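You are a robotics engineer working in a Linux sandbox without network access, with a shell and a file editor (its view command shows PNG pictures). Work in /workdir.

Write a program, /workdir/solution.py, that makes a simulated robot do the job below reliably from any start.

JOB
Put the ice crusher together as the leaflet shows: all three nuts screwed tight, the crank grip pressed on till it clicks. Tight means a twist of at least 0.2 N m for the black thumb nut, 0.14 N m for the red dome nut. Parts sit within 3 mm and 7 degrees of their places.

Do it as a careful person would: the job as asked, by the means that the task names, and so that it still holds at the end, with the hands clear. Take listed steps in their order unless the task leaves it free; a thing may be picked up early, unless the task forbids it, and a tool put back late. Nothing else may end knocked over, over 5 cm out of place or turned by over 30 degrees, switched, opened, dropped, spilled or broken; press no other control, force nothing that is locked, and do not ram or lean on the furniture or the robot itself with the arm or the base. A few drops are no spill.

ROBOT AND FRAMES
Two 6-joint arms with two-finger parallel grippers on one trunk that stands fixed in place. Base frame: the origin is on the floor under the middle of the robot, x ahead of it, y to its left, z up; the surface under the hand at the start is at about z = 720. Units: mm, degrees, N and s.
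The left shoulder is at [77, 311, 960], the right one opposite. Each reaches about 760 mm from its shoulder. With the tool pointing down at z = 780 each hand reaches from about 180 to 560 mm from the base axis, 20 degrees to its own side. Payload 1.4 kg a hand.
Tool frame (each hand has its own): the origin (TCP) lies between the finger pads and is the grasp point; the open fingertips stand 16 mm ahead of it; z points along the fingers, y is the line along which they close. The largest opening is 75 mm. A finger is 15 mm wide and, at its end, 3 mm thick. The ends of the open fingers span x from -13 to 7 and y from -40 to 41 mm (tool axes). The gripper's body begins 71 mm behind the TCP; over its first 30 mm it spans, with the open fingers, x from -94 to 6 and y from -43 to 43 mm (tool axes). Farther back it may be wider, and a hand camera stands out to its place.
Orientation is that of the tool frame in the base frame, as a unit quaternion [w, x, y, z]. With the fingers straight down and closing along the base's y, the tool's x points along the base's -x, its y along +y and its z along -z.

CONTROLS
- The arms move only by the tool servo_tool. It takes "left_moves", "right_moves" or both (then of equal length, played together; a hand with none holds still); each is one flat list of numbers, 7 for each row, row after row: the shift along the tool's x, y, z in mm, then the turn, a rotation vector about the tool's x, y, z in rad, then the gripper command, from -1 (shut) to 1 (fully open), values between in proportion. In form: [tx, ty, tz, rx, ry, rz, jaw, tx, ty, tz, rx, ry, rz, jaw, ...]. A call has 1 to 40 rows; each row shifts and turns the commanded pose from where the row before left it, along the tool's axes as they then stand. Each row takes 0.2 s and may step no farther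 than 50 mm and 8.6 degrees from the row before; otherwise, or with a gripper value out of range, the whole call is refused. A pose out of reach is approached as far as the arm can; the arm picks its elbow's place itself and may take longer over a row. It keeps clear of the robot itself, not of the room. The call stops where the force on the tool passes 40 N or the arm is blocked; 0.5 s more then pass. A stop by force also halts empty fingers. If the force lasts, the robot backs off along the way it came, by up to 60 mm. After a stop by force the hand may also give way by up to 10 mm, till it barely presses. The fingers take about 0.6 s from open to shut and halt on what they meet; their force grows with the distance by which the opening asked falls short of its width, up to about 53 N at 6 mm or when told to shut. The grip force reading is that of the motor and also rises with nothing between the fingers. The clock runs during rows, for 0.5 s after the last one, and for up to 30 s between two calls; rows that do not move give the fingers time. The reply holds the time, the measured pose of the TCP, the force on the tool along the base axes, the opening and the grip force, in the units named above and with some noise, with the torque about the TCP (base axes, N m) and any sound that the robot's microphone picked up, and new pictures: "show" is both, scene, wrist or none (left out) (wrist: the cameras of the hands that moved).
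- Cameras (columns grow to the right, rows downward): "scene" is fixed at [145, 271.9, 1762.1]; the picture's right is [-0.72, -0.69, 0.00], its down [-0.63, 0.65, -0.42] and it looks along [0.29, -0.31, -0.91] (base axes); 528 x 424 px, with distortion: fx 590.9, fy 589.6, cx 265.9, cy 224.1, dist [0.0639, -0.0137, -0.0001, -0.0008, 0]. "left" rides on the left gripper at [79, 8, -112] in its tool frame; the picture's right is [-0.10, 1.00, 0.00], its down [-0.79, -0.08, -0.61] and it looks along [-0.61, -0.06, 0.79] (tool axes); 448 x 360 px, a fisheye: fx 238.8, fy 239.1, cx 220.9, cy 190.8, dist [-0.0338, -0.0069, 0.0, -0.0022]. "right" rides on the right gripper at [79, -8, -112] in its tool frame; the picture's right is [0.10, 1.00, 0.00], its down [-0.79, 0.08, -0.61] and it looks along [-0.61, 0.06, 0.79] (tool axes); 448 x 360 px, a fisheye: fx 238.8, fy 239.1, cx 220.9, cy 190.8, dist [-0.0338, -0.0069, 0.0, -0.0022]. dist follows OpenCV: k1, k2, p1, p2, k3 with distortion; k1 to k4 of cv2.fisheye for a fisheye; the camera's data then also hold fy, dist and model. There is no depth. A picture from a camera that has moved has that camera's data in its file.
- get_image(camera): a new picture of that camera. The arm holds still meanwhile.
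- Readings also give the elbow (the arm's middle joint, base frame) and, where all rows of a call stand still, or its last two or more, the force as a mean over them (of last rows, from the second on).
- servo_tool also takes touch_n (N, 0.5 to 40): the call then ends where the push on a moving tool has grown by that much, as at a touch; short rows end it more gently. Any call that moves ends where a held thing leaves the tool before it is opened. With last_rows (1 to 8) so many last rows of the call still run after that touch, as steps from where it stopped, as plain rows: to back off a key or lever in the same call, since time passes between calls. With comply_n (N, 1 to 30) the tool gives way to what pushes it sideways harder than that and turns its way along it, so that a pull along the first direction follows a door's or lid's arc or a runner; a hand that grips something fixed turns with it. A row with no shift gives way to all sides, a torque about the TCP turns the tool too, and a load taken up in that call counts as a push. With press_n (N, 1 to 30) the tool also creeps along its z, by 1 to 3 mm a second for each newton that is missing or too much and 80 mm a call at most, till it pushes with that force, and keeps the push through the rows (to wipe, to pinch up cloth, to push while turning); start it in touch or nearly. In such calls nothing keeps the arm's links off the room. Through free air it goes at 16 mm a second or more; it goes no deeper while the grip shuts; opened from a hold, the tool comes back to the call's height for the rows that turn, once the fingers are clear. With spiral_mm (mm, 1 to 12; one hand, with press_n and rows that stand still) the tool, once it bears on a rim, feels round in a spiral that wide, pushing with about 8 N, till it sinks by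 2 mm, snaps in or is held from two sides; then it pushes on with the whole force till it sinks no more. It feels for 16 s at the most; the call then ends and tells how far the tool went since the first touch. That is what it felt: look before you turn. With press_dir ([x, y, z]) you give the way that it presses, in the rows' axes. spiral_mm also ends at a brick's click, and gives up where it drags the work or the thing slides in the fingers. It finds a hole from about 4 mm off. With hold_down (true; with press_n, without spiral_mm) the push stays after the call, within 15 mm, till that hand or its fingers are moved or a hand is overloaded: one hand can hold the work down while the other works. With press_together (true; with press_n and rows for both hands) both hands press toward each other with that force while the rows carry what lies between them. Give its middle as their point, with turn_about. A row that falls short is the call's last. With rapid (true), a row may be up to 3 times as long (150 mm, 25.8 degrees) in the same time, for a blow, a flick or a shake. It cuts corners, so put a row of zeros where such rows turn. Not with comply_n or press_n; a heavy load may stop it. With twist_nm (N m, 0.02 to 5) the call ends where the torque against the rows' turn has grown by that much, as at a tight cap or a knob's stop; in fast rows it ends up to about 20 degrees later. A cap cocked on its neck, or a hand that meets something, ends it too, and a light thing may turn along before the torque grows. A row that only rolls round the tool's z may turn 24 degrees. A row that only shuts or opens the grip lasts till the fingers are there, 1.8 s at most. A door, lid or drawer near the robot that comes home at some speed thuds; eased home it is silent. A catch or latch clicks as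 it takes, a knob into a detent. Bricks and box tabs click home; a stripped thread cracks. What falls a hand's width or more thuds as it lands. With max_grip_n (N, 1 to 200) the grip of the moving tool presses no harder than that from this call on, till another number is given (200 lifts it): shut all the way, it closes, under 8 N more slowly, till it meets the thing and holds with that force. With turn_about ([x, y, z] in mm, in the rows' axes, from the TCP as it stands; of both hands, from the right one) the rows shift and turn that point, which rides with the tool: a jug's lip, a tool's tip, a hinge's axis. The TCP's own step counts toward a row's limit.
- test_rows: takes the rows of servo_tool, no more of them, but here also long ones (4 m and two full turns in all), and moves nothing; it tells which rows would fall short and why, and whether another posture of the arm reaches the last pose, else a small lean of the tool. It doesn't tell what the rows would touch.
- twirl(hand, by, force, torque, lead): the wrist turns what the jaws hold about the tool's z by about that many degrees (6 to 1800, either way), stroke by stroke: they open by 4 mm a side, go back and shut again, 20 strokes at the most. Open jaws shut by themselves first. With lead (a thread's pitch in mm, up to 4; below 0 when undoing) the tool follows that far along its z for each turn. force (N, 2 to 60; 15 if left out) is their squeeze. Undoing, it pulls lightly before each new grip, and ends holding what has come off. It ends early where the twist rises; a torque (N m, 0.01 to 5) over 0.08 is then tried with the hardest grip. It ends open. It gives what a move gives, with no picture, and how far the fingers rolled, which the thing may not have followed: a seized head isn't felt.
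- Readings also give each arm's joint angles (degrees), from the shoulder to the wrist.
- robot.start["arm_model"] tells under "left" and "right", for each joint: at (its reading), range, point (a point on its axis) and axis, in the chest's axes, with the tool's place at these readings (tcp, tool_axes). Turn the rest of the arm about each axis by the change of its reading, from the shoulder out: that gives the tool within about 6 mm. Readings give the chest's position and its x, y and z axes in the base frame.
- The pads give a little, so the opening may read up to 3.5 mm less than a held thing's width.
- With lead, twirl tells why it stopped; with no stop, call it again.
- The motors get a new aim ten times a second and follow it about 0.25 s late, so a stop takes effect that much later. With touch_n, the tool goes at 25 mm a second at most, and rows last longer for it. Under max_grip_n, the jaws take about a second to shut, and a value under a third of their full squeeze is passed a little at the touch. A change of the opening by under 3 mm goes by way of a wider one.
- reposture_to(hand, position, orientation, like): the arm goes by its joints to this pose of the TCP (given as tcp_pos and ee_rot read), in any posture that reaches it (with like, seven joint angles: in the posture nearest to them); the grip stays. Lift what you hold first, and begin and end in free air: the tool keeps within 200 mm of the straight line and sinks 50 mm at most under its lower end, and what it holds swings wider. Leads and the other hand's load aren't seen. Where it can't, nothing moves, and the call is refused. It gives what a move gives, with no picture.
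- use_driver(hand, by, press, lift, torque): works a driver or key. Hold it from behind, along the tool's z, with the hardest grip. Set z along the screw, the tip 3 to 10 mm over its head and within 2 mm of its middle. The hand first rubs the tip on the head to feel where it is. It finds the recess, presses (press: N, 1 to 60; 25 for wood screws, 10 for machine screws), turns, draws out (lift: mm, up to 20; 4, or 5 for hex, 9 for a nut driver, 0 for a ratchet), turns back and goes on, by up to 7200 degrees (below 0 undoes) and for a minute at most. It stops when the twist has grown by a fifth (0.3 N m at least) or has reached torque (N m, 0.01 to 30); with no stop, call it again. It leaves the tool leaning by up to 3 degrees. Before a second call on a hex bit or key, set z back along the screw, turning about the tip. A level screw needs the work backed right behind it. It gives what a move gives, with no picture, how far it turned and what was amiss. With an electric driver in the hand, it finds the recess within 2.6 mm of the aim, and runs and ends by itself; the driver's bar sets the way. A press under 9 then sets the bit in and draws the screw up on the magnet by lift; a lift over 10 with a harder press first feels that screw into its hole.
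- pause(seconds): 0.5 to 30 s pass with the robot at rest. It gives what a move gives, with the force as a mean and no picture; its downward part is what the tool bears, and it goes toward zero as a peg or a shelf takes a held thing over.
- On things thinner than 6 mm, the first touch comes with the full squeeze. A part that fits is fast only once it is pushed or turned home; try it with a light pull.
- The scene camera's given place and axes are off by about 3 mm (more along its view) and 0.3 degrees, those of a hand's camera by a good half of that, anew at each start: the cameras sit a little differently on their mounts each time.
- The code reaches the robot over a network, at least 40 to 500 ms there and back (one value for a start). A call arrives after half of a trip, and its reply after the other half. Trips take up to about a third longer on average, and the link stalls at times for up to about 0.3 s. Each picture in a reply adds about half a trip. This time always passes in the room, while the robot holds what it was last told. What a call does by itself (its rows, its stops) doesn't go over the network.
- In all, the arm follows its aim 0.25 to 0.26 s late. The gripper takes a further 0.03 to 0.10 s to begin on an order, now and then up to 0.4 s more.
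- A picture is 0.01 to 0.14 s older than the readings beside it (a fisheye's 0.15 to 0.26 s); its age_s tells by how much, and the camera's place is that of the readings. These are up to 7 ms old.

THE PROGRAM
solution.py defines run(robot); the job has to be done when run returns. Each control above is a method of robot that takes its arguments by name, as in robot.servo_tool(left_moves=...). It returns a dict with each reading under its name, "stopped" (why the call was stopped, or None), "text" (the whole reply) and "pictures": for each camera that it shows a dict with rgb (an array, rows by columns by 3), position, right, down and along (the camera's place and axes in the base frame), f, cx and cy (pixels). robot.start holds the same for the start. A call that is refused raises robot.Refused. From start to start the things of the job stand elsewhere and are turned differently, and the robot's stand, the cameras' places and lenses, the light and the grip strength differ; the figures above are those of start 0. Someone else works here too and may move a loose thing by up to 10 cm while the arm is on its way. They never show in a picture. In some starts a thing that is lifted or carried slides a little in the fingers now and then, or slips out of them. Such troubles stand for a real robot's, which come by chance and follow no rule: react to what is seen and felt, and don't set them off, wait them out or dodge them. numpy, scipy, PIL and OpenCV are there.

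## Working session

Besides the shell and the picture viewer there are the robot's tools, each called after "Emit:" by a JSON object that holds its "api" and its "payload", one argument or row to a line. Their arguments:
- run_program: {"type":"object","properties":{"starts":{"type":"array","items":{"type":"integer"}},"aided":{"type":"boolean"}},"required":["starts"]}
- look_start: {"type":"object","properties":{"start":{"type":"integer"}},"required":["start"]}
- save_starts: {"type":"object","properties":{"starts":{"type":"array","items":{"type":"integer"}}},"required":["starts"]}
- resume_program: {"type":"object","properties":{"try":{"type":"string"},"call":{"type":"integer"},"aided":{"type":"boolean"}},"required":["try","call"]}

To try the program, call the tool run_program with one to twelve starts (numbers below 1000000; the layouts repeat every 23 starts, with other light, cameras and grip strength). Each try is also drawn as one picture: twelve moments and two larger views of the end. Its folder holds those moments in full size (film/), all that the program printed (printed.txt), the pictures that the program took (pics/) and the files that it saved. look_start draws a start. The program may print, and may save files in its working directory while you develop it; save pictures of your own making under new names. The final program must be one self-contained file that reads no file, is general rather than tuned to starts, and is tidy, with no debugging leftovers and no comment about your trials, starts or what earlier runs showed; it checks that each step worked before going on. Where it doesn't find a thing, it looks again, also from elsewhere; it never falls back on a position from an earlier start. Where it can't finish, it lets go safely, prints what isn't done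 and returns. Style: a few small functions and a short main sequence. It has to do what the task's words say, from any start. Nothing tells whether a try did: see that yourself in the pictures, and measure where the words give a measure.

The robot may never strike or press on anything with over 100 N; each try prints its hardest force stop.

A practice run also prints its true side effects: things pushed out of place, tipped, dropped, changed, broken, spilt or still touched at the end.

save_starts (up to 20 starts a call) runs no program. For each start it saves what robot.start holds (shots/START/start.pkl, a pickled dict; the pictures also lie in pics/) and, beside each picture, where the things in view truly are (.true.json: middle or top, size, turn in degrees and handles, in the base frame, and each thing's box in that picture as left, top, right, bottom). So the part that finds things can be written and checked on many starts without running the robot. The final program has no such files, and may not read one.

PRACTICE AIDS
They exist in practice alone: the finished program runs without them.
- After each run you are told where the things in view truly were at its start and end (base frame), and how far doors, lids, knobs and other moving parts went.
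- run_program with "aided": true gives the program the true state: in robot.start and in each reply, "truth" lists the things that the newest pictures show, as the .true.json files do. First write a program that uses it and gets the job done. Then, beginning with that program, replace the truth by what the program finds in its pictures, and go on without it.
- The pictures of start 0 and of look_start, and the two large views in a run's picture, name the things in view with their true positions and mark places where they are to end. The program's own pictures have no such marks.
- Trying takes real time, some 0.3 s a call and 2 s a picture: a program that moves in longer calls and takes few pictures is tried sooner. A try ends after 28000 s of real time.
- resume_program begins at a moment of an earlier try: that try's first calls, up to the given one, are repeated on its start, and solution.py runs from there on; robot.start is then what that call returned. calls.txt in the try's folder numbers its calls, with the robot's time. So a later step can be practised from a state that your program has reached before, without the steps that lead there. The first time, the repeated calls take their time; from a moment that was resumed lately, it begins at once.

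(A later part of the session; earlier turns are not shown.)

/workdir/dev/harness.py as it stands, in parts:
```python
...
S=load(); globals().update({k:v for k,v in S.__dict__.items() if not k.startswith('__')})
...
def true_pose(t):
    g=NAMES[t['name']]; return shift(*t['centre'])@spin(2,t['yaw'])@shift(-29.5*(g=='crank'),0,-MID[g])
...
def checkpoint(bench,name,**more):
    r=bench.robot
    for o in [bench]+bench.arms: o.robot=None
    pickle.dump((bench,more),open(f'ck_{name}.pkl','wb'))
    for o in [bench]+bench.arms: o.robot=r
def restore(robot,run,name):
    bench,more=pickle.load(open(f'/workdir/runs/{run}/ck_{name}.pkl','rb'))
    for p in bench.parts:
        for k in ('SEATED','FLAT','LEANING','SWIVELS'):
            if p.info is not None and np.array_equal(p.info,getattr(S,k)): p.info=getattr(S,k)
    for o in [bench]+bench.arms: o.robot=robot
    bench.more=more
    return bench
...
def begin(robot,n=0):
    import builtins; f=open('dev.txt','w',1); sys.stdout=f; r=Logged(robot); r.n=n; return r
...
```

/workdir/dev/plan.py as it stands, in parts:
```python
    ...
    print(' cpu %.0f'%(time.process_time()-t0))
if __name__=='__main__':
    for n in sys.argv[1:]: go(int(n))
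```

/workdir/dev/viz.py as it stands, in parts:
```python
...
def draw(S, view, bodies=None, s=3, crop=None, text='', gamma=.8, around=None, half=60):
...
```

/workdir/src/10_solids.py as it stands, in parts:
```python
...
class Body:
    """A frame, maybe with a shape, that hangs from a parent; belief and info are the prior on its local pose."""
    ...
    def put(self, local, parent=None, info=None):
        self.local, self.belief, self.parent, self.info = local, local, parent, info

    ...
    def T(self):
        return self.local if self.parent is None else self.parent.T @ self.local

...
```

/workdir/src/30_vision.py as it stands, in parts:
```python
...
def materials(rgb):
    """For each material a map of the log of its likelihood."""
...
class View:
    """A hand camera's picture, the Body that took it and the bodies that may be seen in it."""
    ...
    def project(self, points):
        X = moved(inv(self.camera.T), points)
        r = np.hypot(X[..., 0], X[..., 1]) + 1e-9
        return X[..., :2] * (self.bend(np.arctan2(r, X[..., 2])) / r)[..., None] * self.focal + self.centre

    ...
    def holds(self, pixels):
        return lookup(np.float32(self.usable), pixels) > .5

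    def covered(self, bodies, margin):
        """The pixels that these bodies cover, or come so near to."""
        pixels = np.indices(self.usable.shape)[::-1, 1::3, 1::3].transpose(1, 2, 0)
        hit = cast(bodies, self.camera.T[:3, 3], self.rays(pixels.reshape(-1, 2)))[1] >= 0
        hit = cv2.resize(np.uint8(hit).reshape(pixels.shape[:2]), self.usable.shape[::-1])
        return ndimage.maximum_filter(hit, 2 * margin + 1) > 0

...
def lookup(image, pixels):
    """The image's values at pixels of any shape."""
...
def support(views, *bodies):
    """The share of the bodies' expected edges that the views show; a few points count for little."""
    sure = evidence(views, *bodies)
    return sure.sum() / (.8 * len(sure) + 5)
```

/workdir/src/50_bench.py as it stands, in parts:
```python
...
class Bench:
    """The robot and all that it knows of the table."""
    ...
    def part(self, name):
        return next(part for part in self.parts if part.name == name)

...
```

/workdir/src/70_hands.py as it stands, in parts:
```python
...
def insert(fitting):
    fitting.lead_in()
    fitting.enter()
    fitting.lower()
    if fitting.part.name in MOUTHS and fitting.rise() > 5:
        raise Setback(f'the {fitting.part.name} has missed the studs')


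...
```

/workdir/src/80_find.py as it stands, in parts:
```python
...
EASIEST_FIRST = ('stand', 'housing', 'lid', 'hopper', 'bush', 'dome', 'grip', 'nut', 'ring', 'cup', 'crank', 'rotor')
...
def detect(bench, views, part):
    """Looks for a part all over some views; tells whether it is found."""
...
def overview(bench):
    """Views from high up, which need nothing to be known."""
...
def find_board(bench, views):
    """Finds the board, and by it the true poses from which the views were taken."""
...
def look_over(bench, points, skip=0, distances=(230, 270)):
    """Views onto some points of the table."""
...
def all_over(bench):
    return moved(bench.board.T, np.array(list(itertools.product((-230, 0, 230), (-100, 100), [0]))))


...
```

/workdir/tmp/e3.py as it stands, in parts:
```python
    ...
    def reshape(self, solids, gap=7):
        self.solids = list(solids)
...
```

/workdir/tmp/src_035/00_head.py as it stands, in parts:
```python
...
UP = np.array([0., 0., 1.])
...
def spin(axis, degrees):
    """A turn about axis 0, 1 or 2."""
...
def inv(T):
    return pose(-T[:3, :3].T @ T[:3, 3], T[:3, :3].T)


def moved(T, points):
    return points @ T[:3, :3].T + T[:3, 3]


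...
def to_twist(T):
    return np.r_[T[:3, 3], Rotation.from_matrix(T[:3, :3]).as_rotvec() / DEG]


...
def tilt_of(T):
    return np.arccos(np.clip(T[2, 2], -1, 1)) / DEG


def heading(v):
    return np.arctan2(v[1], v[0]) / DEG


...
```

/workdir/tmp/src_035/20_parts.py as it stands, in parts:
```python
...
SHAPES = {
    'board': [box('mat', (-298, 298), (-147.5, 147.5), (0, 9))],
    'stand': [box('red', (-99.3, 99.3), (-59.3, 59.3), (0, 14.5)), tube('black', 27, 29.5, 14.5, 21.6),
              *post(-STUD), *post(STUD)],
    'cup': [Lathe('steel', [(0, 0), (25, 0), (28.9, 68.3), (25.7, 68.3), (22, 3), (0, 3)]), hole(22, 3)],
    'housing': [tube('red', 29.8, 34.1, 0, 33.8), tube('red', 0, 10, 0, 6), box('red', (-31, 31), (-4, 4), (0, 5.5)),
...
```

```bash
cd /workdir; cat src/10_solids*; cat runs/037_start54/pics/016_right.json | head -c 1200; echo; cat runs/037_start51/printed.txt; cat runs/037_start52/printed.txt
```

```text
# ---------------------------------------------------------------- shapes

# How each material looks from above and from the side.
LOOKS = {'wood': ((150, 125, 95), (115, 90, 60)), 'mat': ((76, 87, 95), (115, 88, 55)),
         'red': ((150, 48, 48), (100, 26, 26)), 'blue': ((42, 62, 160), (24, 34, 105)),
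         'white': ((185, 185, 185), (128, 130, 130)), 'black': ((50, 50, 52), (24, 24, 25)),
         'brass': ((150, 112, 30), (95, 68, 16)), 'steel': ((175, 178, 186), (84, 85, 92)),
         'thread': ((175, 178, 186), (135, 137, 143)), 'hole': ((35, 35, 35), (35, 35, 35)),
         'dull': ((95, 96, 103), (84, 85, 92)),
         'hand': ((48, 48, 50), (40, 40, 42)), 'paper': ((165, 162, 160), (150, 148, 146))}


class Lathe:
    """A solid of revolution; its outline (radius, height) runs outward, upward and back."""

    def __init__(self, look, outline, at=(0, 0)):
        self.look, self.at, self.outline = look, np.array([*at, 0.]), np.array(outline, float)
        self.start, self.run = self.outline[:-1], np.diff(self.outline, axis=0)
        self.normal = unit(np.c_[self.run[:, 1], -self.run[:, 0]])

    def hit(self, eye, rays):
        """Distance and surface normal at which each ray from the eye enters."""
        e, (nr, nz) = eye - self.at, self.normal.T
        c, dz = (self.normal * self.start).sum(1) - nz * e[2], nz * rays[:, 2:]
        A = nr ** 2 * (rays[:, :2] ** 2).sum(1, keepdims=True) - dz ** 2
        B = nr ** 2 * (rays[:, :2] @ e[:2])[:, None] + c * dz
        root = np.sqrt(np.maximum(B * B - A * (nr ** 2 * (e[:2] @ e[:2]) - c ** 2), 0))
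        t = (-B - np.where(nr < 0, -root, root)) / (A + 1e-15)
        x, y, z = (e[k] + t * rays[:, k:k + 1] for k in range(3))
        r, z = np.sqrt(x * x + y * y) - self.start[:, 0], z - self.start[:, 1]
        along = (r * self.run[:, 0] + z * self.run[:, 1]) / (self.run ** 2).sum(1)
        t = np.where((along >= 0) & (along <= 1) & (abs(r * nr + z * nz) < .05) & (t > 0), t, np.inf)
        k = np.arange(len(rays)), t.argmin(1)
        return t[k], np.c_[unit(np.c_[x[k], y[k]]) * nr[k[1], None], nz[k[1]]]

    def edges(self, eye, gap):
        """Points and tangents along the rims and the flanks' outlines."""
        points, tangents, e = [], [], eye - self.at
        for r, z in np.unique(self.outline[self.outline[:, 0] > 0], axis=0):
            a = np.linspace(0, 2 * np.pi, int(np.clip(2 * np.pi * r / gap, 8, 90)), endpoint=False)
            points.append(np.c_[r * np.cos(a), r * np.sin(a), 0 * a + z])
            tangents.append(np.c_[-np.sin(a), np.cos(a), 0 * a])
        for (r, z), (dr, dz), (nr, nz) in zip(self.start, self.run, self.normal):
            cos = (r - nz / nr * (e[2] - z)) / np.hypot(*e[:2]) if dz > 0 else 2
            for a in np.arctan2(e[1], e[0]) + np.array([-1, 1]) * np.arccos(cos) if abs(cos) < 1 else ():
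                out = np.array([np.cos(a), np.sin(a), 0])
                s = spaced(np.hypot(dr, dz), gap)
                points.append((r + s * dr) * out + (z + s * dz) * UP)
                tangents.append(0 * s + unit(dr * out + dz * UP))
        return np.vstack(points) + self.at, np.vstack(tangents)

    def skin(self, gap):
        """Points on the surface."""
        rims = np.vstack([self.outline] + [a + spaced(np.hypot(*d), gap) * d for a, d in zip(self.start, self.run)
                                           if np.hypot(*d) > 1.5 * gap])
        turns = [np.linspace(0, 2 * np.pi, int(2 * np.pi * r / gap) + 4, endpoint=False) for r, _ in rims]
        return np.vstack([np.c_[r * np.cos(a), r * np.sin(a), 0 * a + z] for (r, z), a in zip(rims, turns)]) + self.at


class Hull:
    """A convex solid, given by its corners."""

    def __init__(self, look, corners):
        hull = ConvexHull(np.array(corners, float))
        self.look, self.planes = look, np.unique(hull.equations.round(6), axis=0)
        self.corners = hull.points[hull.vertices]
        self.faces, normals = hull.points[hull.simplices], hull.equations[:, :3]
        self.lines = [np.delete(self.faces[i], k, 0) for i, near in enumerate(hull.neighbors)
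                      for k, j in enumerate(near) if j > i and normals[i] @ normals[j] < .995]

    def hit(self, eye, rays):
        slope = rays @ self.planes[:, :3].T + 1e-12
        t = -(self.planes[:, :3] @ eye + self.planes[:, 3]) / slope
        enter, leave = np.where(slope < 0, t, -np.inf), np.where(slope > 0, t, np.inf).min(1)
        first = enter.max(1)
        return np.where((first < leave) & (first > 0), first, np.inf), self.planes[enter.argmax(1), :3]

    def edges(self, eye, gap):
        points = [a + spaced(np.linalg.norm(b - a), gap) * (b - a) for a, b in self.lines]
        return np.vstack(points), np.vstack([0 * p + unit(b - a) for p, (a, b) in zip(points, self.lines)])

    def skin(self, gap):
        points = []
        for face in self.faces:
            n = int(np.linalg.norm(face - face[[1, 2, 0]], axis=1).max() / gap) + 1
            i, j = np.triu_indices(n + 1)
            points.append(np.c_[i, j - i, n - j] / n @ face)
        return thinned(np.vstack([self.corners, *points]), gap)

    def distance(self, points):
        """How far points lie outside (a little less off the corners)."""
        return (points @ self.planes[:, :3].T + self.planes[:, 3]).max(-1)


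def thinned(points, gap):
    return points[np.unique((points / gap).round(), axis=0, return_index=True)[1]]


def spaced(length, gap):
    n = int(np.clip(length / gap, 1, 60))
    return (np.arange(n)[:, None] + .5) / n


def box(look, x, y, z):
    return Hull(look, list(itertools.product(x, y, z)))


def prism(look, sides, across, z, at=(0, 0), phase=0):
    """A regular prism, so much across its flats, with a corner at the angle phase."""
    a, r = (np.arange(sides) * 360 / sides + phase) * DEG, across / 2 / np.cos(np.pi / sides)
    return Hull(look, [(at[0] + r * np.cos(t), at[1] + r * np.sin(t), h) for t in a for h in z])


def tube(look, inner, outer, low, high, at=(0, 0)):
    bore = [(inner, low)] if inner else []
    return Lathe(look, [(inner, low), (outer, low), (outer, high), (inner, high)] + bore, at)


class Body:
    """A frame, maybe with a shape, that hangs from a parent; belief and info are the prior on its local pose."""

    def __init__(self, name, solids=(), local=np.eye(4), parent=None, info=None, gap=4):
        self.name, self.solids = name, list(solids)
        self.skin = np.vstack([s.skin(gap) for s in solids] or [np.zeros((1, 3))])
        self.middle = (self.skin.min(0) + self.skin.max(0)) / 2
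        self.radius = np.linalg.norm(self.skin - self.middle, axis=1).max() + 4
        self.put(local, parent, info)

    def put(self, local, parent=None, info=None):
        self.local, self.belief, self.parent, self.info = local, local, parent, info

    @property
    def T(self):
        return self.local if self.parent is None else self.parent.T @ self.local

    def chain(self):
        return [self] + (self.parent.chain() if self.parent else [])


def cast(bodies, eye, rays):
    """What the rays meet: distance, index of the body (-1 for none) and the colour to expect."""
    depth, index = np.full(len(rays), np.inf), np.full(len(rays), -1)
    colour = np.tile(np.array(LOOKS['wood'][0], float), (len(rays), 1))
    for i, body in enumerate(bodies):
        T = body.T
        centre = moved(T, body.middle) - eye
        near = np.flatnonzero(centre @ centre - np.maximum(rays @ centre, 0) ** 2 < body.radius ** 2)
        for solid in body.solids if len(near) else ():
            t, normal = solid.hit(moved(inv(T), eye), rays[near] @ T[:3, :3])
            first = t < depth[near]
            top, side = np.array(LOOKS[solid.look], float)
            depth[near[first]], index[near[first]] = t[first], i
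            colour[near[first]] = side + np.clip(normal[first] @ T[2, :3], 0, 1)[:, None] * (top - side)
    return depth, index, colour


{"position": [242.3, -356.1, 1086.6], "right": [0.1569, 0.9876, 0.005], "down": [0.7859, -0.1279, 0.605], "along": [0.5981, -0.0911, -0.7962], "f": 238.8, "cx": 220.9, "cy": 190.8, "fy": 239.1, "dist": [-0.0338, -0.0069, 0.0, -0.0022], "model": "fisheye", "age_s": 0.202}
Setback: the nut is not where it should be.
Setback: the nut is nowhere to be seen.
Setback: the nut is nowhere to be seen.
Setback: the nut is nowhere to be seen.
Setback: the nut is nowhere to be seen.
Setback: the nut is nowhere to be seen.
Setback: the nut is nowhere to be seen.
Setback: the nut is nowhere to be seen.
Setback: the nut is nowhere to be seen.
Stopped: the nut could not be fitted. Not done: nut, nut, lid, crank, dome, grip.
Setback: the lid does not sit right.
The ice crusher is put together.
```

```bash
cd /workdir; cat > dev/sv.py <<'EOF'
"""saves the survey's views for offline work"""
from tr import *
real_init=S.View.__init__
def init(v,picture,*a): real_init(v,picture,*a); v.picture=picture
S.View.__init__=init
real_mat=S.materials
real_freeze=S.View.freeze
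def freeze(v,arm,chest):
    v.grey=np.median(v.rgb[v.usable & v.covered(arm.fingers,0)],axis=0); return real_freeze(v,arm,chest)
S.View.freeze=freeze
def light(v): return dict(picture=v.picture,cam=v.camera.T,usable=np.packbits(v.usable),grey=v.grey)
def heavy(d):
    v=S.View(d['picture'],Body('camera',local=d['cam'])); v.grey=d['grey']
    v.materials=S.materials(cv2.GaussianBlur(v.rgb,(0,0),.7)*v.grey.mean()/v.grey); v.usable=np.unpackbits(d['usable']).reshape(v.usable.shape)>0; return v
def collect(robot):
    robot=begin(robot); b=S.Bench(robot); views=S.overview(b); S.find_board(b,views)
    for p in b.parts: p.put(b.board.T)
    S.detect(b,views,b.part('stand')); views+=S.look_over(b,S.all_over(b)); b.results=None
    truth=[]
    for e in robot.log:
        for t in e['rep'].get('truth') or []:
            if not any(o['name']==t['name'] and np.allclose(o['centre'],t['centre'],atol=3) for o in truth): truth.append(t)
    checkpoint(b,'sv',views=[light(v) for v in views],truth=truth)
def setup(run):
    b=restore(None,run,'sv'); return b,[heavy(d) for d in b.more['views']],b.more['truth']
EOF
cat > solution.py <<'EOF'
import sys; sys.path.insert(0,'/workdir/dev')
from sv import *
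def run(robot): collect(robot)
EOF
```

```text
(no output)
```

Emit:
{"api": "run_program", "payload": {
  "starts": [54,1020],
  "aided": true
}}

```text
start 54: the program ran to its end; ended at 57 s after 36 calls; force stops 0; side effects: none; picture: runs/038_start54/film.png
truly, at the start (base frame, mm): crusher stand middle [428.0, -124.0, 803.0], turned 49.0 degrees; steel catch cup middle [427.0, 130.0, 763.0], turned -144.0 degrees; red mill housing middle [590.0, -24.0, 792.0], turned 132.0 degrees; brass bush middle [393.0, 200.0, 726.0], turned 131.0 degrees; toothed ring middle [466.0, 247.0, 745.0], turned 82.0 degrees; toothed rotor middle [274.0, 15.0, 778.0], turned -156.0 degrees; white hopper middle [238.0, -281.0, 754.0], turned -45.0 degrees; blue hopper lid middle [210.0, -140.0, 741.0], turned 135.0 degrees; crank arm middle [349.0, -28.0, 740.0], turned 118.0 degrees; black thumb nut middle [360.0, -383.0, 728.0], turned -109.0 degrees; black thumb nut middle [173.0, -20.0, 728.0], turned 146.0 degrees; red dome nut middle [426.0, -258.0, 735.0], turned -160.0 degrees; black crank grip middle [568.0, -158.0, 737.0], turned 100.0 degrees; crusher parts board middle [379.0, -76.0, 724.0], turned -135.0 degrees; leaflet middle [607.0, -341.0, 853.0], turned -136.0 degrees; folded teal t-shirt middle [12.0, -415.0, 749.0], turned -44.0 degrees
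truly, at the end (base frame, mm): crusher stand middle [428.0, -124.0, 803.0], turned 49.0 degrees; steel catch cup middle [427.0, 130.0, 763.0], turned -144.0 degrees; red mill housing middle [590.0, -24.0, 792.0], turned 132.0 degrees; brass bush middle [393.0, 200.0, 726.0], turned 131.0 degrees; toothed ring middle [466.0, 247.0, 745.0], turned 82.0 degrees; toothed rotor middle [274.0, 15.0, 778.0], turned -156.0 degrees; white hopper middle [238.0, -281.0, 754.0], turned -45.0 degrees; blue hopper lid middle [210.0, -140.0, 741.0], turned 135.0 degrees; crank arm middle [349.0, -28.0, 740.0], turned 118.0 degrees; black thumb nut middle [360.0, -383.0, 728.0], turned -109.0 degrees; black thumb nut middle [173.0, -20.0, 728.0], turned 146.0 degrees; red dome nut middle [426.0, -258.0, 735.0], turned -160.0 degrees; black crank grip middle [568.0, -158.0, 737.0], turned 100.0 degrees; teal t-shirt middle [254.0, -655.0, 733.0]; crusher parts board middle [379.0, -76.0, 724.0], turned -135.0 degrees; folded teal t-shirt middle [12.0, -415.0, 749.0], turned -44.0 degrees

start 1020: the program ran to its end; ended at 60 s after 36 calls; force stops 0; side effects: none; picture: runs/038_start1020/film.png
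truly, at the start (base frame, mm): crusher stand middle [428.0, -124.0, 803.0], turned 49.0 degrees; steel catch cup middle [427.0, 130.0, 763.0], turned -144.0 degrees; red mill housing middle [590.0, -24.0, 792.0], turned 132.0 degrees; brass bush middle [393.0, 200.0, 726.0], turned 131.0 degrees; toothed ring middle [466.0, 247.0, 745.0], turned 82.0 degrees; toothed rotor middle [274.0, 15.0, 778.0], turned -156.0 degrees; white hopper middle [238.0, -281.0, 754.0], turned -45.0 degrees; blue hopper lid middle [210.0, -140.0, 741.0], turned 135.0 degrees; crank arm middle [349.0, -28.0, 740.0], turned 118.0 degrees; black thumb nut middle [360.0, -383.0, 728.0], turned -109.0 degrees; black thumb nut middle [173.0, -20.0, 728.0], turned 146.0 degrees; red dome nut middle [426.0, -258.0, 735.0], turned -160.0 degrees; black crank grip middle [568.0, -158.0, 737.0], turned 100.0 degrees; crusher parts board middle [379.0, -76.0, 724.0], turned -135.0 degrees; leaflet middle [607.0, -341.0, 853.0], turned -136.0 degrees; folded teal t-shirt middle [12.0, -415.0, 749.0], turned -44.0 degrees
truly, at the end (base frame, mm): crusher stand middle [428.0, -124.0, 803.0], turned 49.0 degrees; steel catch cup middle [427.0, 130.0, 763.0], turned -144.0 degrees; red mill housing middle [590.0, -24.0, 792.0], turned 132.0 degrees; brass bush middle [393.0, 200.0, 726.0], turned 131.0 degrees; toothed ring middle [466.0, 247.0, 745.0], turned 82.0 degrees; toothed rotor middle [274.0, 15.0, 778.0], turned -156.0 degrees; white hopper middle [238.0, -281.0, 754.0], turned -45.0 degrees; blue hopper lid middle [210.0, -140.0, 741.0], turned 135.0 degrees; crank arm middle [349.0, -28.0, 740.0], turned 118.0 degrees; black thumb nut middle [360.0, -383.0, 728.0], turned -109.0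 degrees; black thumb nut middle [173.0, -20.0, 728.0], turned 146.0 degrees; red dome nut middle [426.0, -258.0, 735.0], turned -160.0 degrees; black crank grip middle [568.0, -158.0, 737.0], turned 100.0 degrees; teal t-shirt middle [254.0, -655.0, 733.0]; crusher parts board middle [379.0, -76.0, 724.0], turned -135.0 degrees; folded teal t-shirt middle [12.0, -415.0, 749.0], turned -44.0 degrees
```

```bash
cd /workdir; cat > dev/t_black.py <<'EOF'
import sys; sys.path.insert(0,'/workdir/dev')
from sv import *
def label(truth,c):
    t=min((t for t in truth if t['name'] in NAMES and NAMES[t['name']]!='board'),key=lambda t:np.linalg.norm((t['centre']-c)[:2])); return '%s@%.0f'%(NAMES[t['name']],np.linalg.norm((t['centre']-c)[:2]))
if __name__=='__main__':
  for run in sys.argv[1:]:
    b,V,truth=setup(run); print(run, 'board', f1(b.board.T[:3,3]), '%.1f'%heading(b.board.T[:2,0]))
    for p in sorted(b.parts,key=lambda p:S.EASIEST_FIRST.index(p.name)):
        ok=S.detect(b,V,p)
        if p.name in('grip','nut'):
            for f in sorted(b.results,key=lambda f:-f.support-f.score/2)[:9]: print('      ',label(truth,moved(f.T,p.middle)),'tilt %.0f sup %.2f edges %.1f score %.2f'%(tilt_of(f.T),f.support,f.edges,f.score))
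EOF
python3 dev/t_black.py 038_start54 038_start1020
```

```text
038_start54 board [382.5 -66.8 720.0] -135.1Traceback (most recent call last):
  File "/workdir/dev/t_black.py", line 9, in <module>
    ok=S.detect(b,V,p)
  File "/workdir/dev/tr.py", line 17, in g
    if after: after(r,*a,**k)
              ~~~~~^^^^^^^^^^
  File "/workdir/dev/tr.py", line 80, in after_detect
    print(' detect',p.name,r,now(b),f1(p.T[:3,3]),'tilt %.0f'%tilt_of(p.T),'best %.2f'%max([f.support for f in b.results]+[0]))
                             ~~~^^^
  File "/workdir/dev/tr.py", line 20, in now
    def now(b): return 'c%d t%.0f'%(b.robot.n,max(a.reply['time_s'] for a in b.arms))
                                    ^^^^^^^^^
AttributeError: 'NoneType' object has no attribute 'n'
```

```bash
cd /workdir; cat >> dev/sv.py <<'EOF'
def quiet():
    real=S.detect.__wrapped__
    def detect(b,*a,**k): b.results=[]; return real(b,*a,**k)
    S.detect=detect
EOF
sed -i "s/^if __name__=='__main__':/if __name__=='__main__':\n  quiet()/" dev/t_black.py; time python3 dev/t_black.py 038_start54 038_start1020
```

```text
038_start54 board [382.5 -66.8 720.0] -135.1
       nut@10 tilt 1 sup 0.41 edges 9.0 score 0.23
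       nut@15 tilt 4 sup 0.31 edges 1.6 score 0.17
       hopper@25 tilt 90 sup 0.22 edges -3.7 score 0.28
       hopper@24 tilt 1 sup 0.20 edges -3.5 score 0.22
       hopper@17 tilt 1 sup 0.19 edges -5.1 score 0.21
       hopper@51 tilt 0 sup 0.18 edges -4.2 score 0.17
       hopper@44 tilt 110 sup 0.13 edges -7.9 score 0.23
       hopper@46 tilt 0 sup 0.15 edges -3.1 score 0.19
       lid@62 tilt 90 sup 0.07 edges -8.0 score 0.27
       nut@10 tilt 1 sup 0.59 edges 28.2 score 0.18
       nut@10 tilt 179 sup 0.50 edges 22.4 score 0.22
       hopper@26 tilt 91 sup 0.15 edges -8.9 score 0.26
       hopper@21 tilt 90 sup 0.12 edges -11.0 score 0.25
       hopper@24 tilt 0 sup 0.12 edges -8.6 score 0.24
       hopper@25 tilt 180 sup 0.12 edges -9.0 score 0.25
       hopper@70 tilt 0 sup 0.14 edges -13.2 score 0.20
       hopper@47 tilt 0 sup 0.13 edges -6.8 score 0.17
       housing@50 tilt 1 sup 0.11 edges -12.1 score 0.17
       nut@36 tilt 0 sup 0.35 edges 3.6 score 0.15
       hopper@26 tilt 91 sup 0.15 edges -8.9 score 0.26
       hopper@69 tilt 180 sup 0.16 edges -12.5 score 0.21
       hopper@21 tilt 90 sup 0.12 edges -11.0 score 0.25
       hopper@24 tilt 0 sup 0.12 edges -8.6 score 0.24
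       hopper@25 tilt 180 sup 0.12 edges -9.0 score 0.25
       hopper@70 tilt 0 sup 0.14 edges -13.2 score 0.20
       hopper@47 tilt 0 sup 0.13 edges -6.8 score 0.17
       housing@50 tilt 1 sup 0.11 edges -12.1 score 0.17
038_start1020 board [381.8 -68.5 720.0] -134.8
       nut@8 tilt 1 sup 0.37 edges 5.7 score 0.23
       hopper@19 tilt 90 sup 0.20 edges -4.7 score 0.29
       nut@6 tilt 2 sup 0.22 edges -4.4 score 0.16
       hopper@19 tilt 1 sup 0.15 edges -6.1 score 0.24
       nut@30 tilt 1 sup 0.19 edges -2.7 score 0.15
       hopper@50 tilt 0 sup 0.16 edges -5.9 score 0.18
       hopper@46 tilt 0 sup 0.12 edges -3.3 score 0.21
       hopper@47 tilt 101 sup 0.08 edges -10.9 score 0.27
       hopper@43 tilt 111 sup 0.08 edges -8.4 score 0.27
       nut@8 tilt 1 sup 0.54 edges 22.2 score 0.19
       hopper@45 tilt 90 sup 0.25 edges -1.0 score 0.26
       hopper@19 tilt 90 sup 0.20 edges -5.4 score 0.28
       hopper@16 tilt 0 sup 0.20 edges -5.6 score 0.23
       hopper@24 tilt 91 sup 0.14 edges -9.5 score 0.29
       hopper@23 tilt 180 sup 0.12 edges -9.3 score 0.26
       hopper@22 tilt 0 sup 0.11 edges -9.2 score 0.25
       hopper@69 tilt 0 sup 0.08 edges -17.6 score 0.24
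       hopper@67 tilt 179 sup 0.07 edges -22.3 score 0.25
       hopper@45 tilt 90 sup 0.25 edges -1.0 score 0.26
       nut@34 tilt 0 sup 0.29 edges 0.6 score 0.15
       hopper@19 tilt 90 sup 0.20 edges -5.4 score 0.28
       hopper@16 tilt 0 sup 0.20 edges -5.6 score 0.23
       hopper@24 tilt 91 sup 0.14 edges -9.5 score 0.29
       hopper@23 tilt 180 sup 0.12 edges -9.3 score 0.26
       hopper@22 tilt 0 sup 0.11 edges -9.2 score 0.25
       hopper@69 tilt 0 sup 0.08 edges -17.6 score 0.24
       hopper@67 tilt 179 sup 0.07 edges -22.3 score 0.25
real	0m56.262s
user	0m55.099s
sys	0m0.349s
```

```bash
cd /workdir; cat dev/viz.py; cat > dev/sv_show.py <<'EOF'
import sys; sys.path.insert(0,'/workdir/dev')
from sv import *
quiet()
b,V,truth=setup(sys.argv[1])
tb=next(t for t in truth if t['name']=='crusher parts board'); TB=true_pose(tb); TB[2,3]=720
if TB[:2,0]@b.board.T[:2,0]<0: TB=TB@spin(2,180)
print(tb, f1(to_twist(inv(TB)@b.board.T)))
W=b.board.T@inv(TB); bodies=[b.board]
for t in truth:
    g=NAMES.get(t['name'])
    if g and g!='board': bodies.append(Body(g,SHAPES[g],W@true_pose(t)))
T=[]
for k,v in enumerate(V):
    v.bodies=bodies; T.append(viz.draw(S,v,bodies,1,text=str(k)+' %.2f'%support([v],b.board)))
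T+=[T[0]*0]*(-len(T)%4); cv2.imwrite('/workdir/tmp/m.png',np.vstack([np.hstack(T[i:i+4]) for i in range(0,len(T),4)]))
EOF
python3 dev/sv_show.py 038_start54
```

```text
import cv2, numpy as np
def draw(S, view, bodies=None, s=3, crop=None, text='', gamma=.8, around=None, half=60):
    bodies = bodies or [b for b in view.bodies if b.solids]
    im = np.clip(view.rgb[..., ::-1], 0, 255)
    im = cv2.resize((255 * (im / 255) ** gamma).astype(np.uint8), None, fx=s, fy=s, interpolation=cv2.INTER_CUBIC)
    if bodies != 'none':
        o = S.Outline(view, bodies).search(2); gap, w = o.misfit(.8)
        for p, k in zip(o.pixels, w):
            cv2.circle(im, tuple(np.int32(np.round(((p + .5) * s - .5) * 16))), 12 if s < 4 else 18, (0, 255, 0) if k > .4 else (0, 220, 255) if k > .15 else (255, 0, 255), -1, cv2.LINE_AA, 4)
    if around is not None:
        u = view.project(np.array(around, float)[None])[0]; crop = (int(u[0] - half), int(u[1] - half), int(u[0] + half), int(u[1] + half))
    if crop:
        im = cv2.warpAffine(im, np.array([[1, 0, -round(crop[0] * s)], [0, 1, -round(crop[1] * s)]], float), (round((crop[2] - crop[0]) * s), round((crop[3] - crop[1]) * s)))
    cv2.putText(im, str(text), (4, 16), 0, .55, (0, 255, 255), 1)
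    return im
def sheet(ims, cols=3, out='/workdir/tmp/m.png'):
    h = max(i.shape[0] for i in ims); w = max(i.shape[1] for i in ims)
    ims = [cv2.copyMakeBorder(i, 0, h - i.shape[0], 0, w - i.shape[1], 0) for i in ims]
    while len(ims) % cols: ims.append(ims[0] * 0)
    cv2.imwrite(out, np.vstack([np.hstack(ims[j:j + cols]) for j in range(0, len(ims), cols)]))
{'name': 'crusher parts board', 'centre': [379.0, -76.0, 724.0], 'size': [600.0, 300.0, 9.0], 'yaw': -135.0, 'tilt': 0, 'foot_top_z': [720.0, 729.0]} [-8.9 -4.0 -0.0 0.0 0.0 -0.1]
```

View /workdir/tmp/m.png

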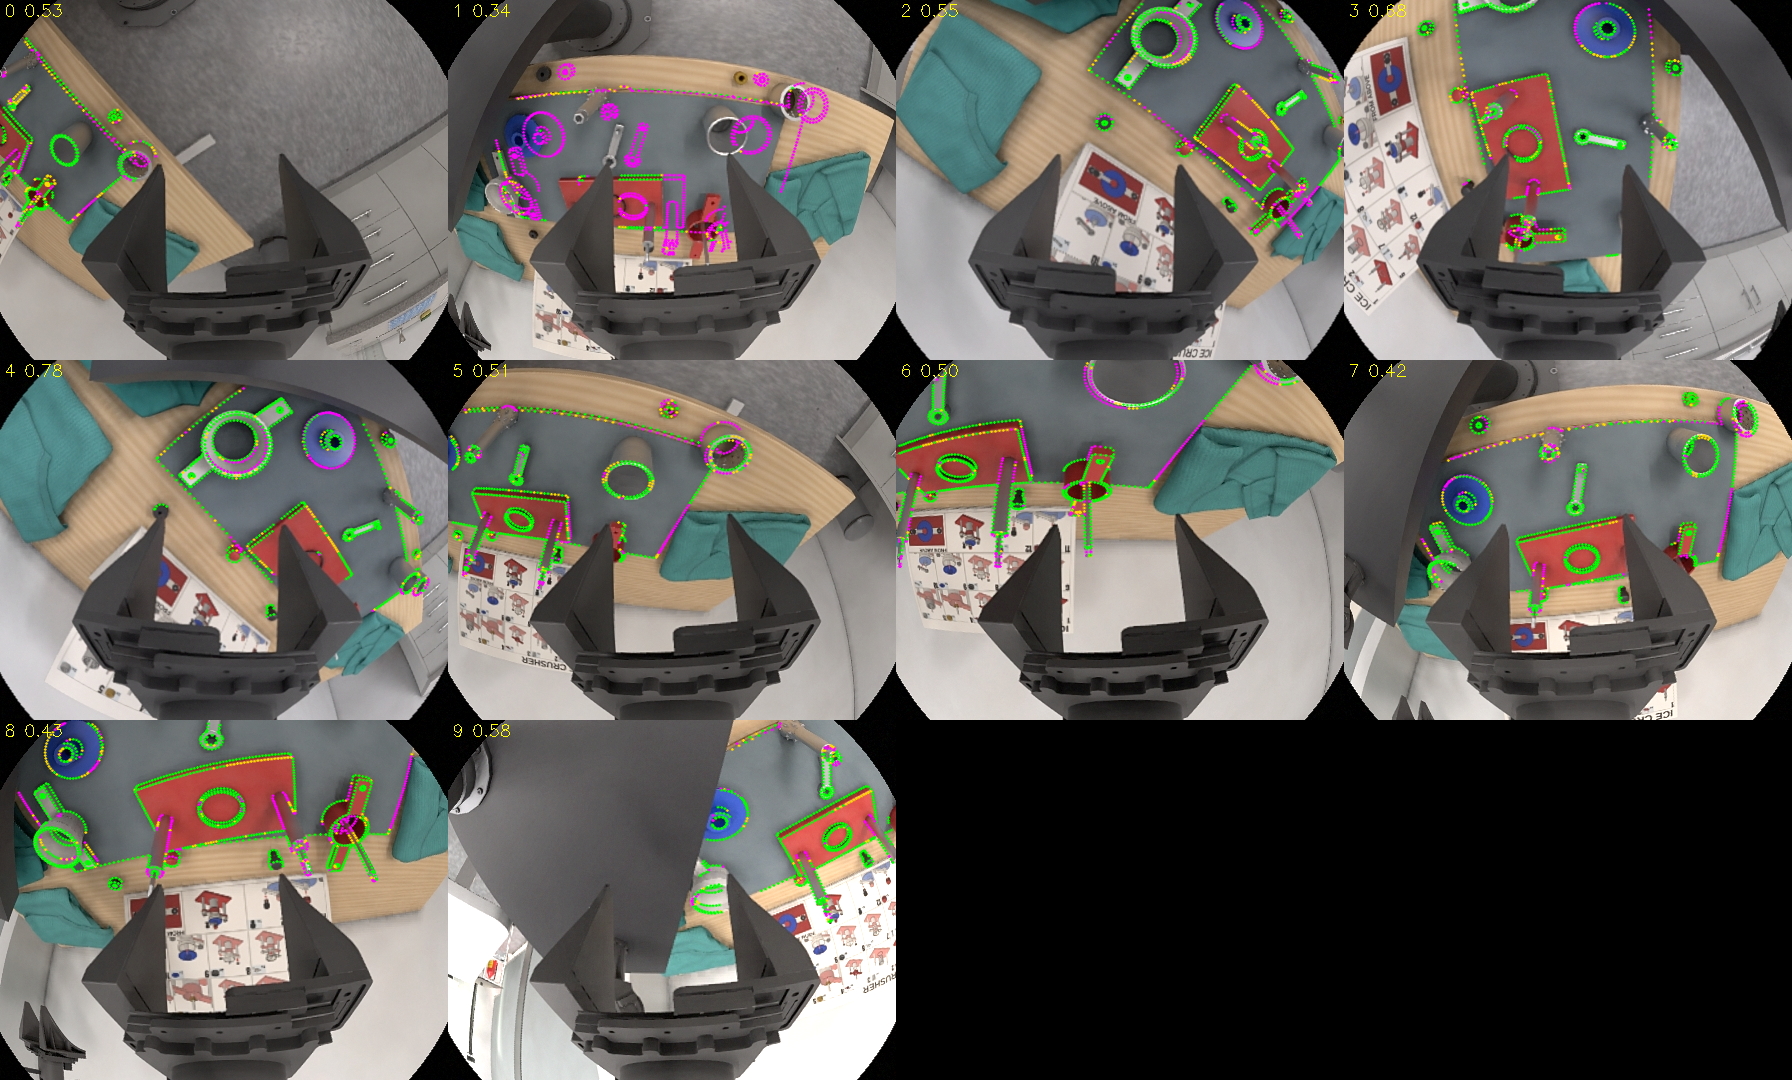

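```bash
cd /workdir; cat > tmp/t.py <<'EOF'
import sys; sys.path.insert(0,'/workdir/dev')
from sv import *
quiet()
b,V,truth=setup(sys.argv[1])
tb=next(t for t in truth if t['name']=='crusher parts board'); TB=true_pose(tb); TB[2,3]=720
if TB[:2,0]@b.board.T[:2,0]<0: TB=TB@spin(2,180)
W=b.board.T@inv(TB); rows=[]
for t in truth:
    g=NAMES.get(t['name'])
    if g in('grip','nut'):
        c=moved(W,np.array(t['centre'])+4*UP); r1=[];r2=[]
        for v in V:
            u=v.project(c[None])[0]; M=np.array([[5,0,80-5*u[0]],[0,5,80-5*u[1]]])
            r1.append(cv2.warpAffine(np.uint8(v.rgb[...,::-1].clip(0,255)),M,(160,160))); r2.append(cv2.warpAffine(np.dstack([np.uint8(240*np.exp(v.materials['black']))]*2+[np.uint8(100*~v.usable)]),M,(160,160)))
            if v.holds(u[None])[0]:
                x=np.log(lookup(v.rgb,u[None])[0]*v.grey.mean()/v.grey+10); print(g,'%.2f %.2f %.2f'%(x[0]-x[1],x[2]-x[1],x.mean()),'grey',v.grey.round(),'p %.2f'%np.exp(lookup(v.materials['black'],u[None])[0]))
        rows+=[np.hstack(r1),np.hstack(r2)]
cv2.imwrite('/workdir/tmp/m.png',np.vstack(rows))
EOF
python3 tmp/t.py 038_start54
```

```text
nut 0.12 0.02 2.96 grey [49. 48. 48.] p 0.54
nut -0.01 0.08 2.82 grey [46. 45. 45.] p 0.76
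nut 0.01 0.00 3.96 grey [37. 35. 33.] p 0.93
nut -0.02 0.04 3.69 grey [48. 45. 42.] p 0.94
nut 0.14 -0.25 4.81 grey [55. 52. 51.] p 0.05
nut 0.02 0.05 3.32 grey [49. 48. 48.] p 0.88
nut -0.01 0.05 2.93 grey [46. 45. 45.] p 0.34
nut 0.03 0.05 3.39 grey [49. 46. 47.] p 0.86
nut 0.09 0.06 2.57 grey [56. 52. 50.] p 0.12
grip 0.07 -0.00 3.65 grey [34. 33. 31.] p 0.89
grip 0.16 -0.26 5.01 grey [55. 52. 51.] p 0.05
grip 0.08 0.04 3.83 grey [49. 48. 48.] p 0.89
grip 0.01 -0.05 3.96 grey [49. 46. 47.] p 0.90
grip 0.08 -0.05 3.58 grey [37. 35. 33.] p 0.89
grip 0.14 0.04 3.47 grey [34. 32. 29.] p 0.72
grip -0.03 0.01 4.22 grey [48. 45. 42.] p 0.73
grip 0.08 -0.06 3.94 grey [57. 53. 52.] p 0.80
```

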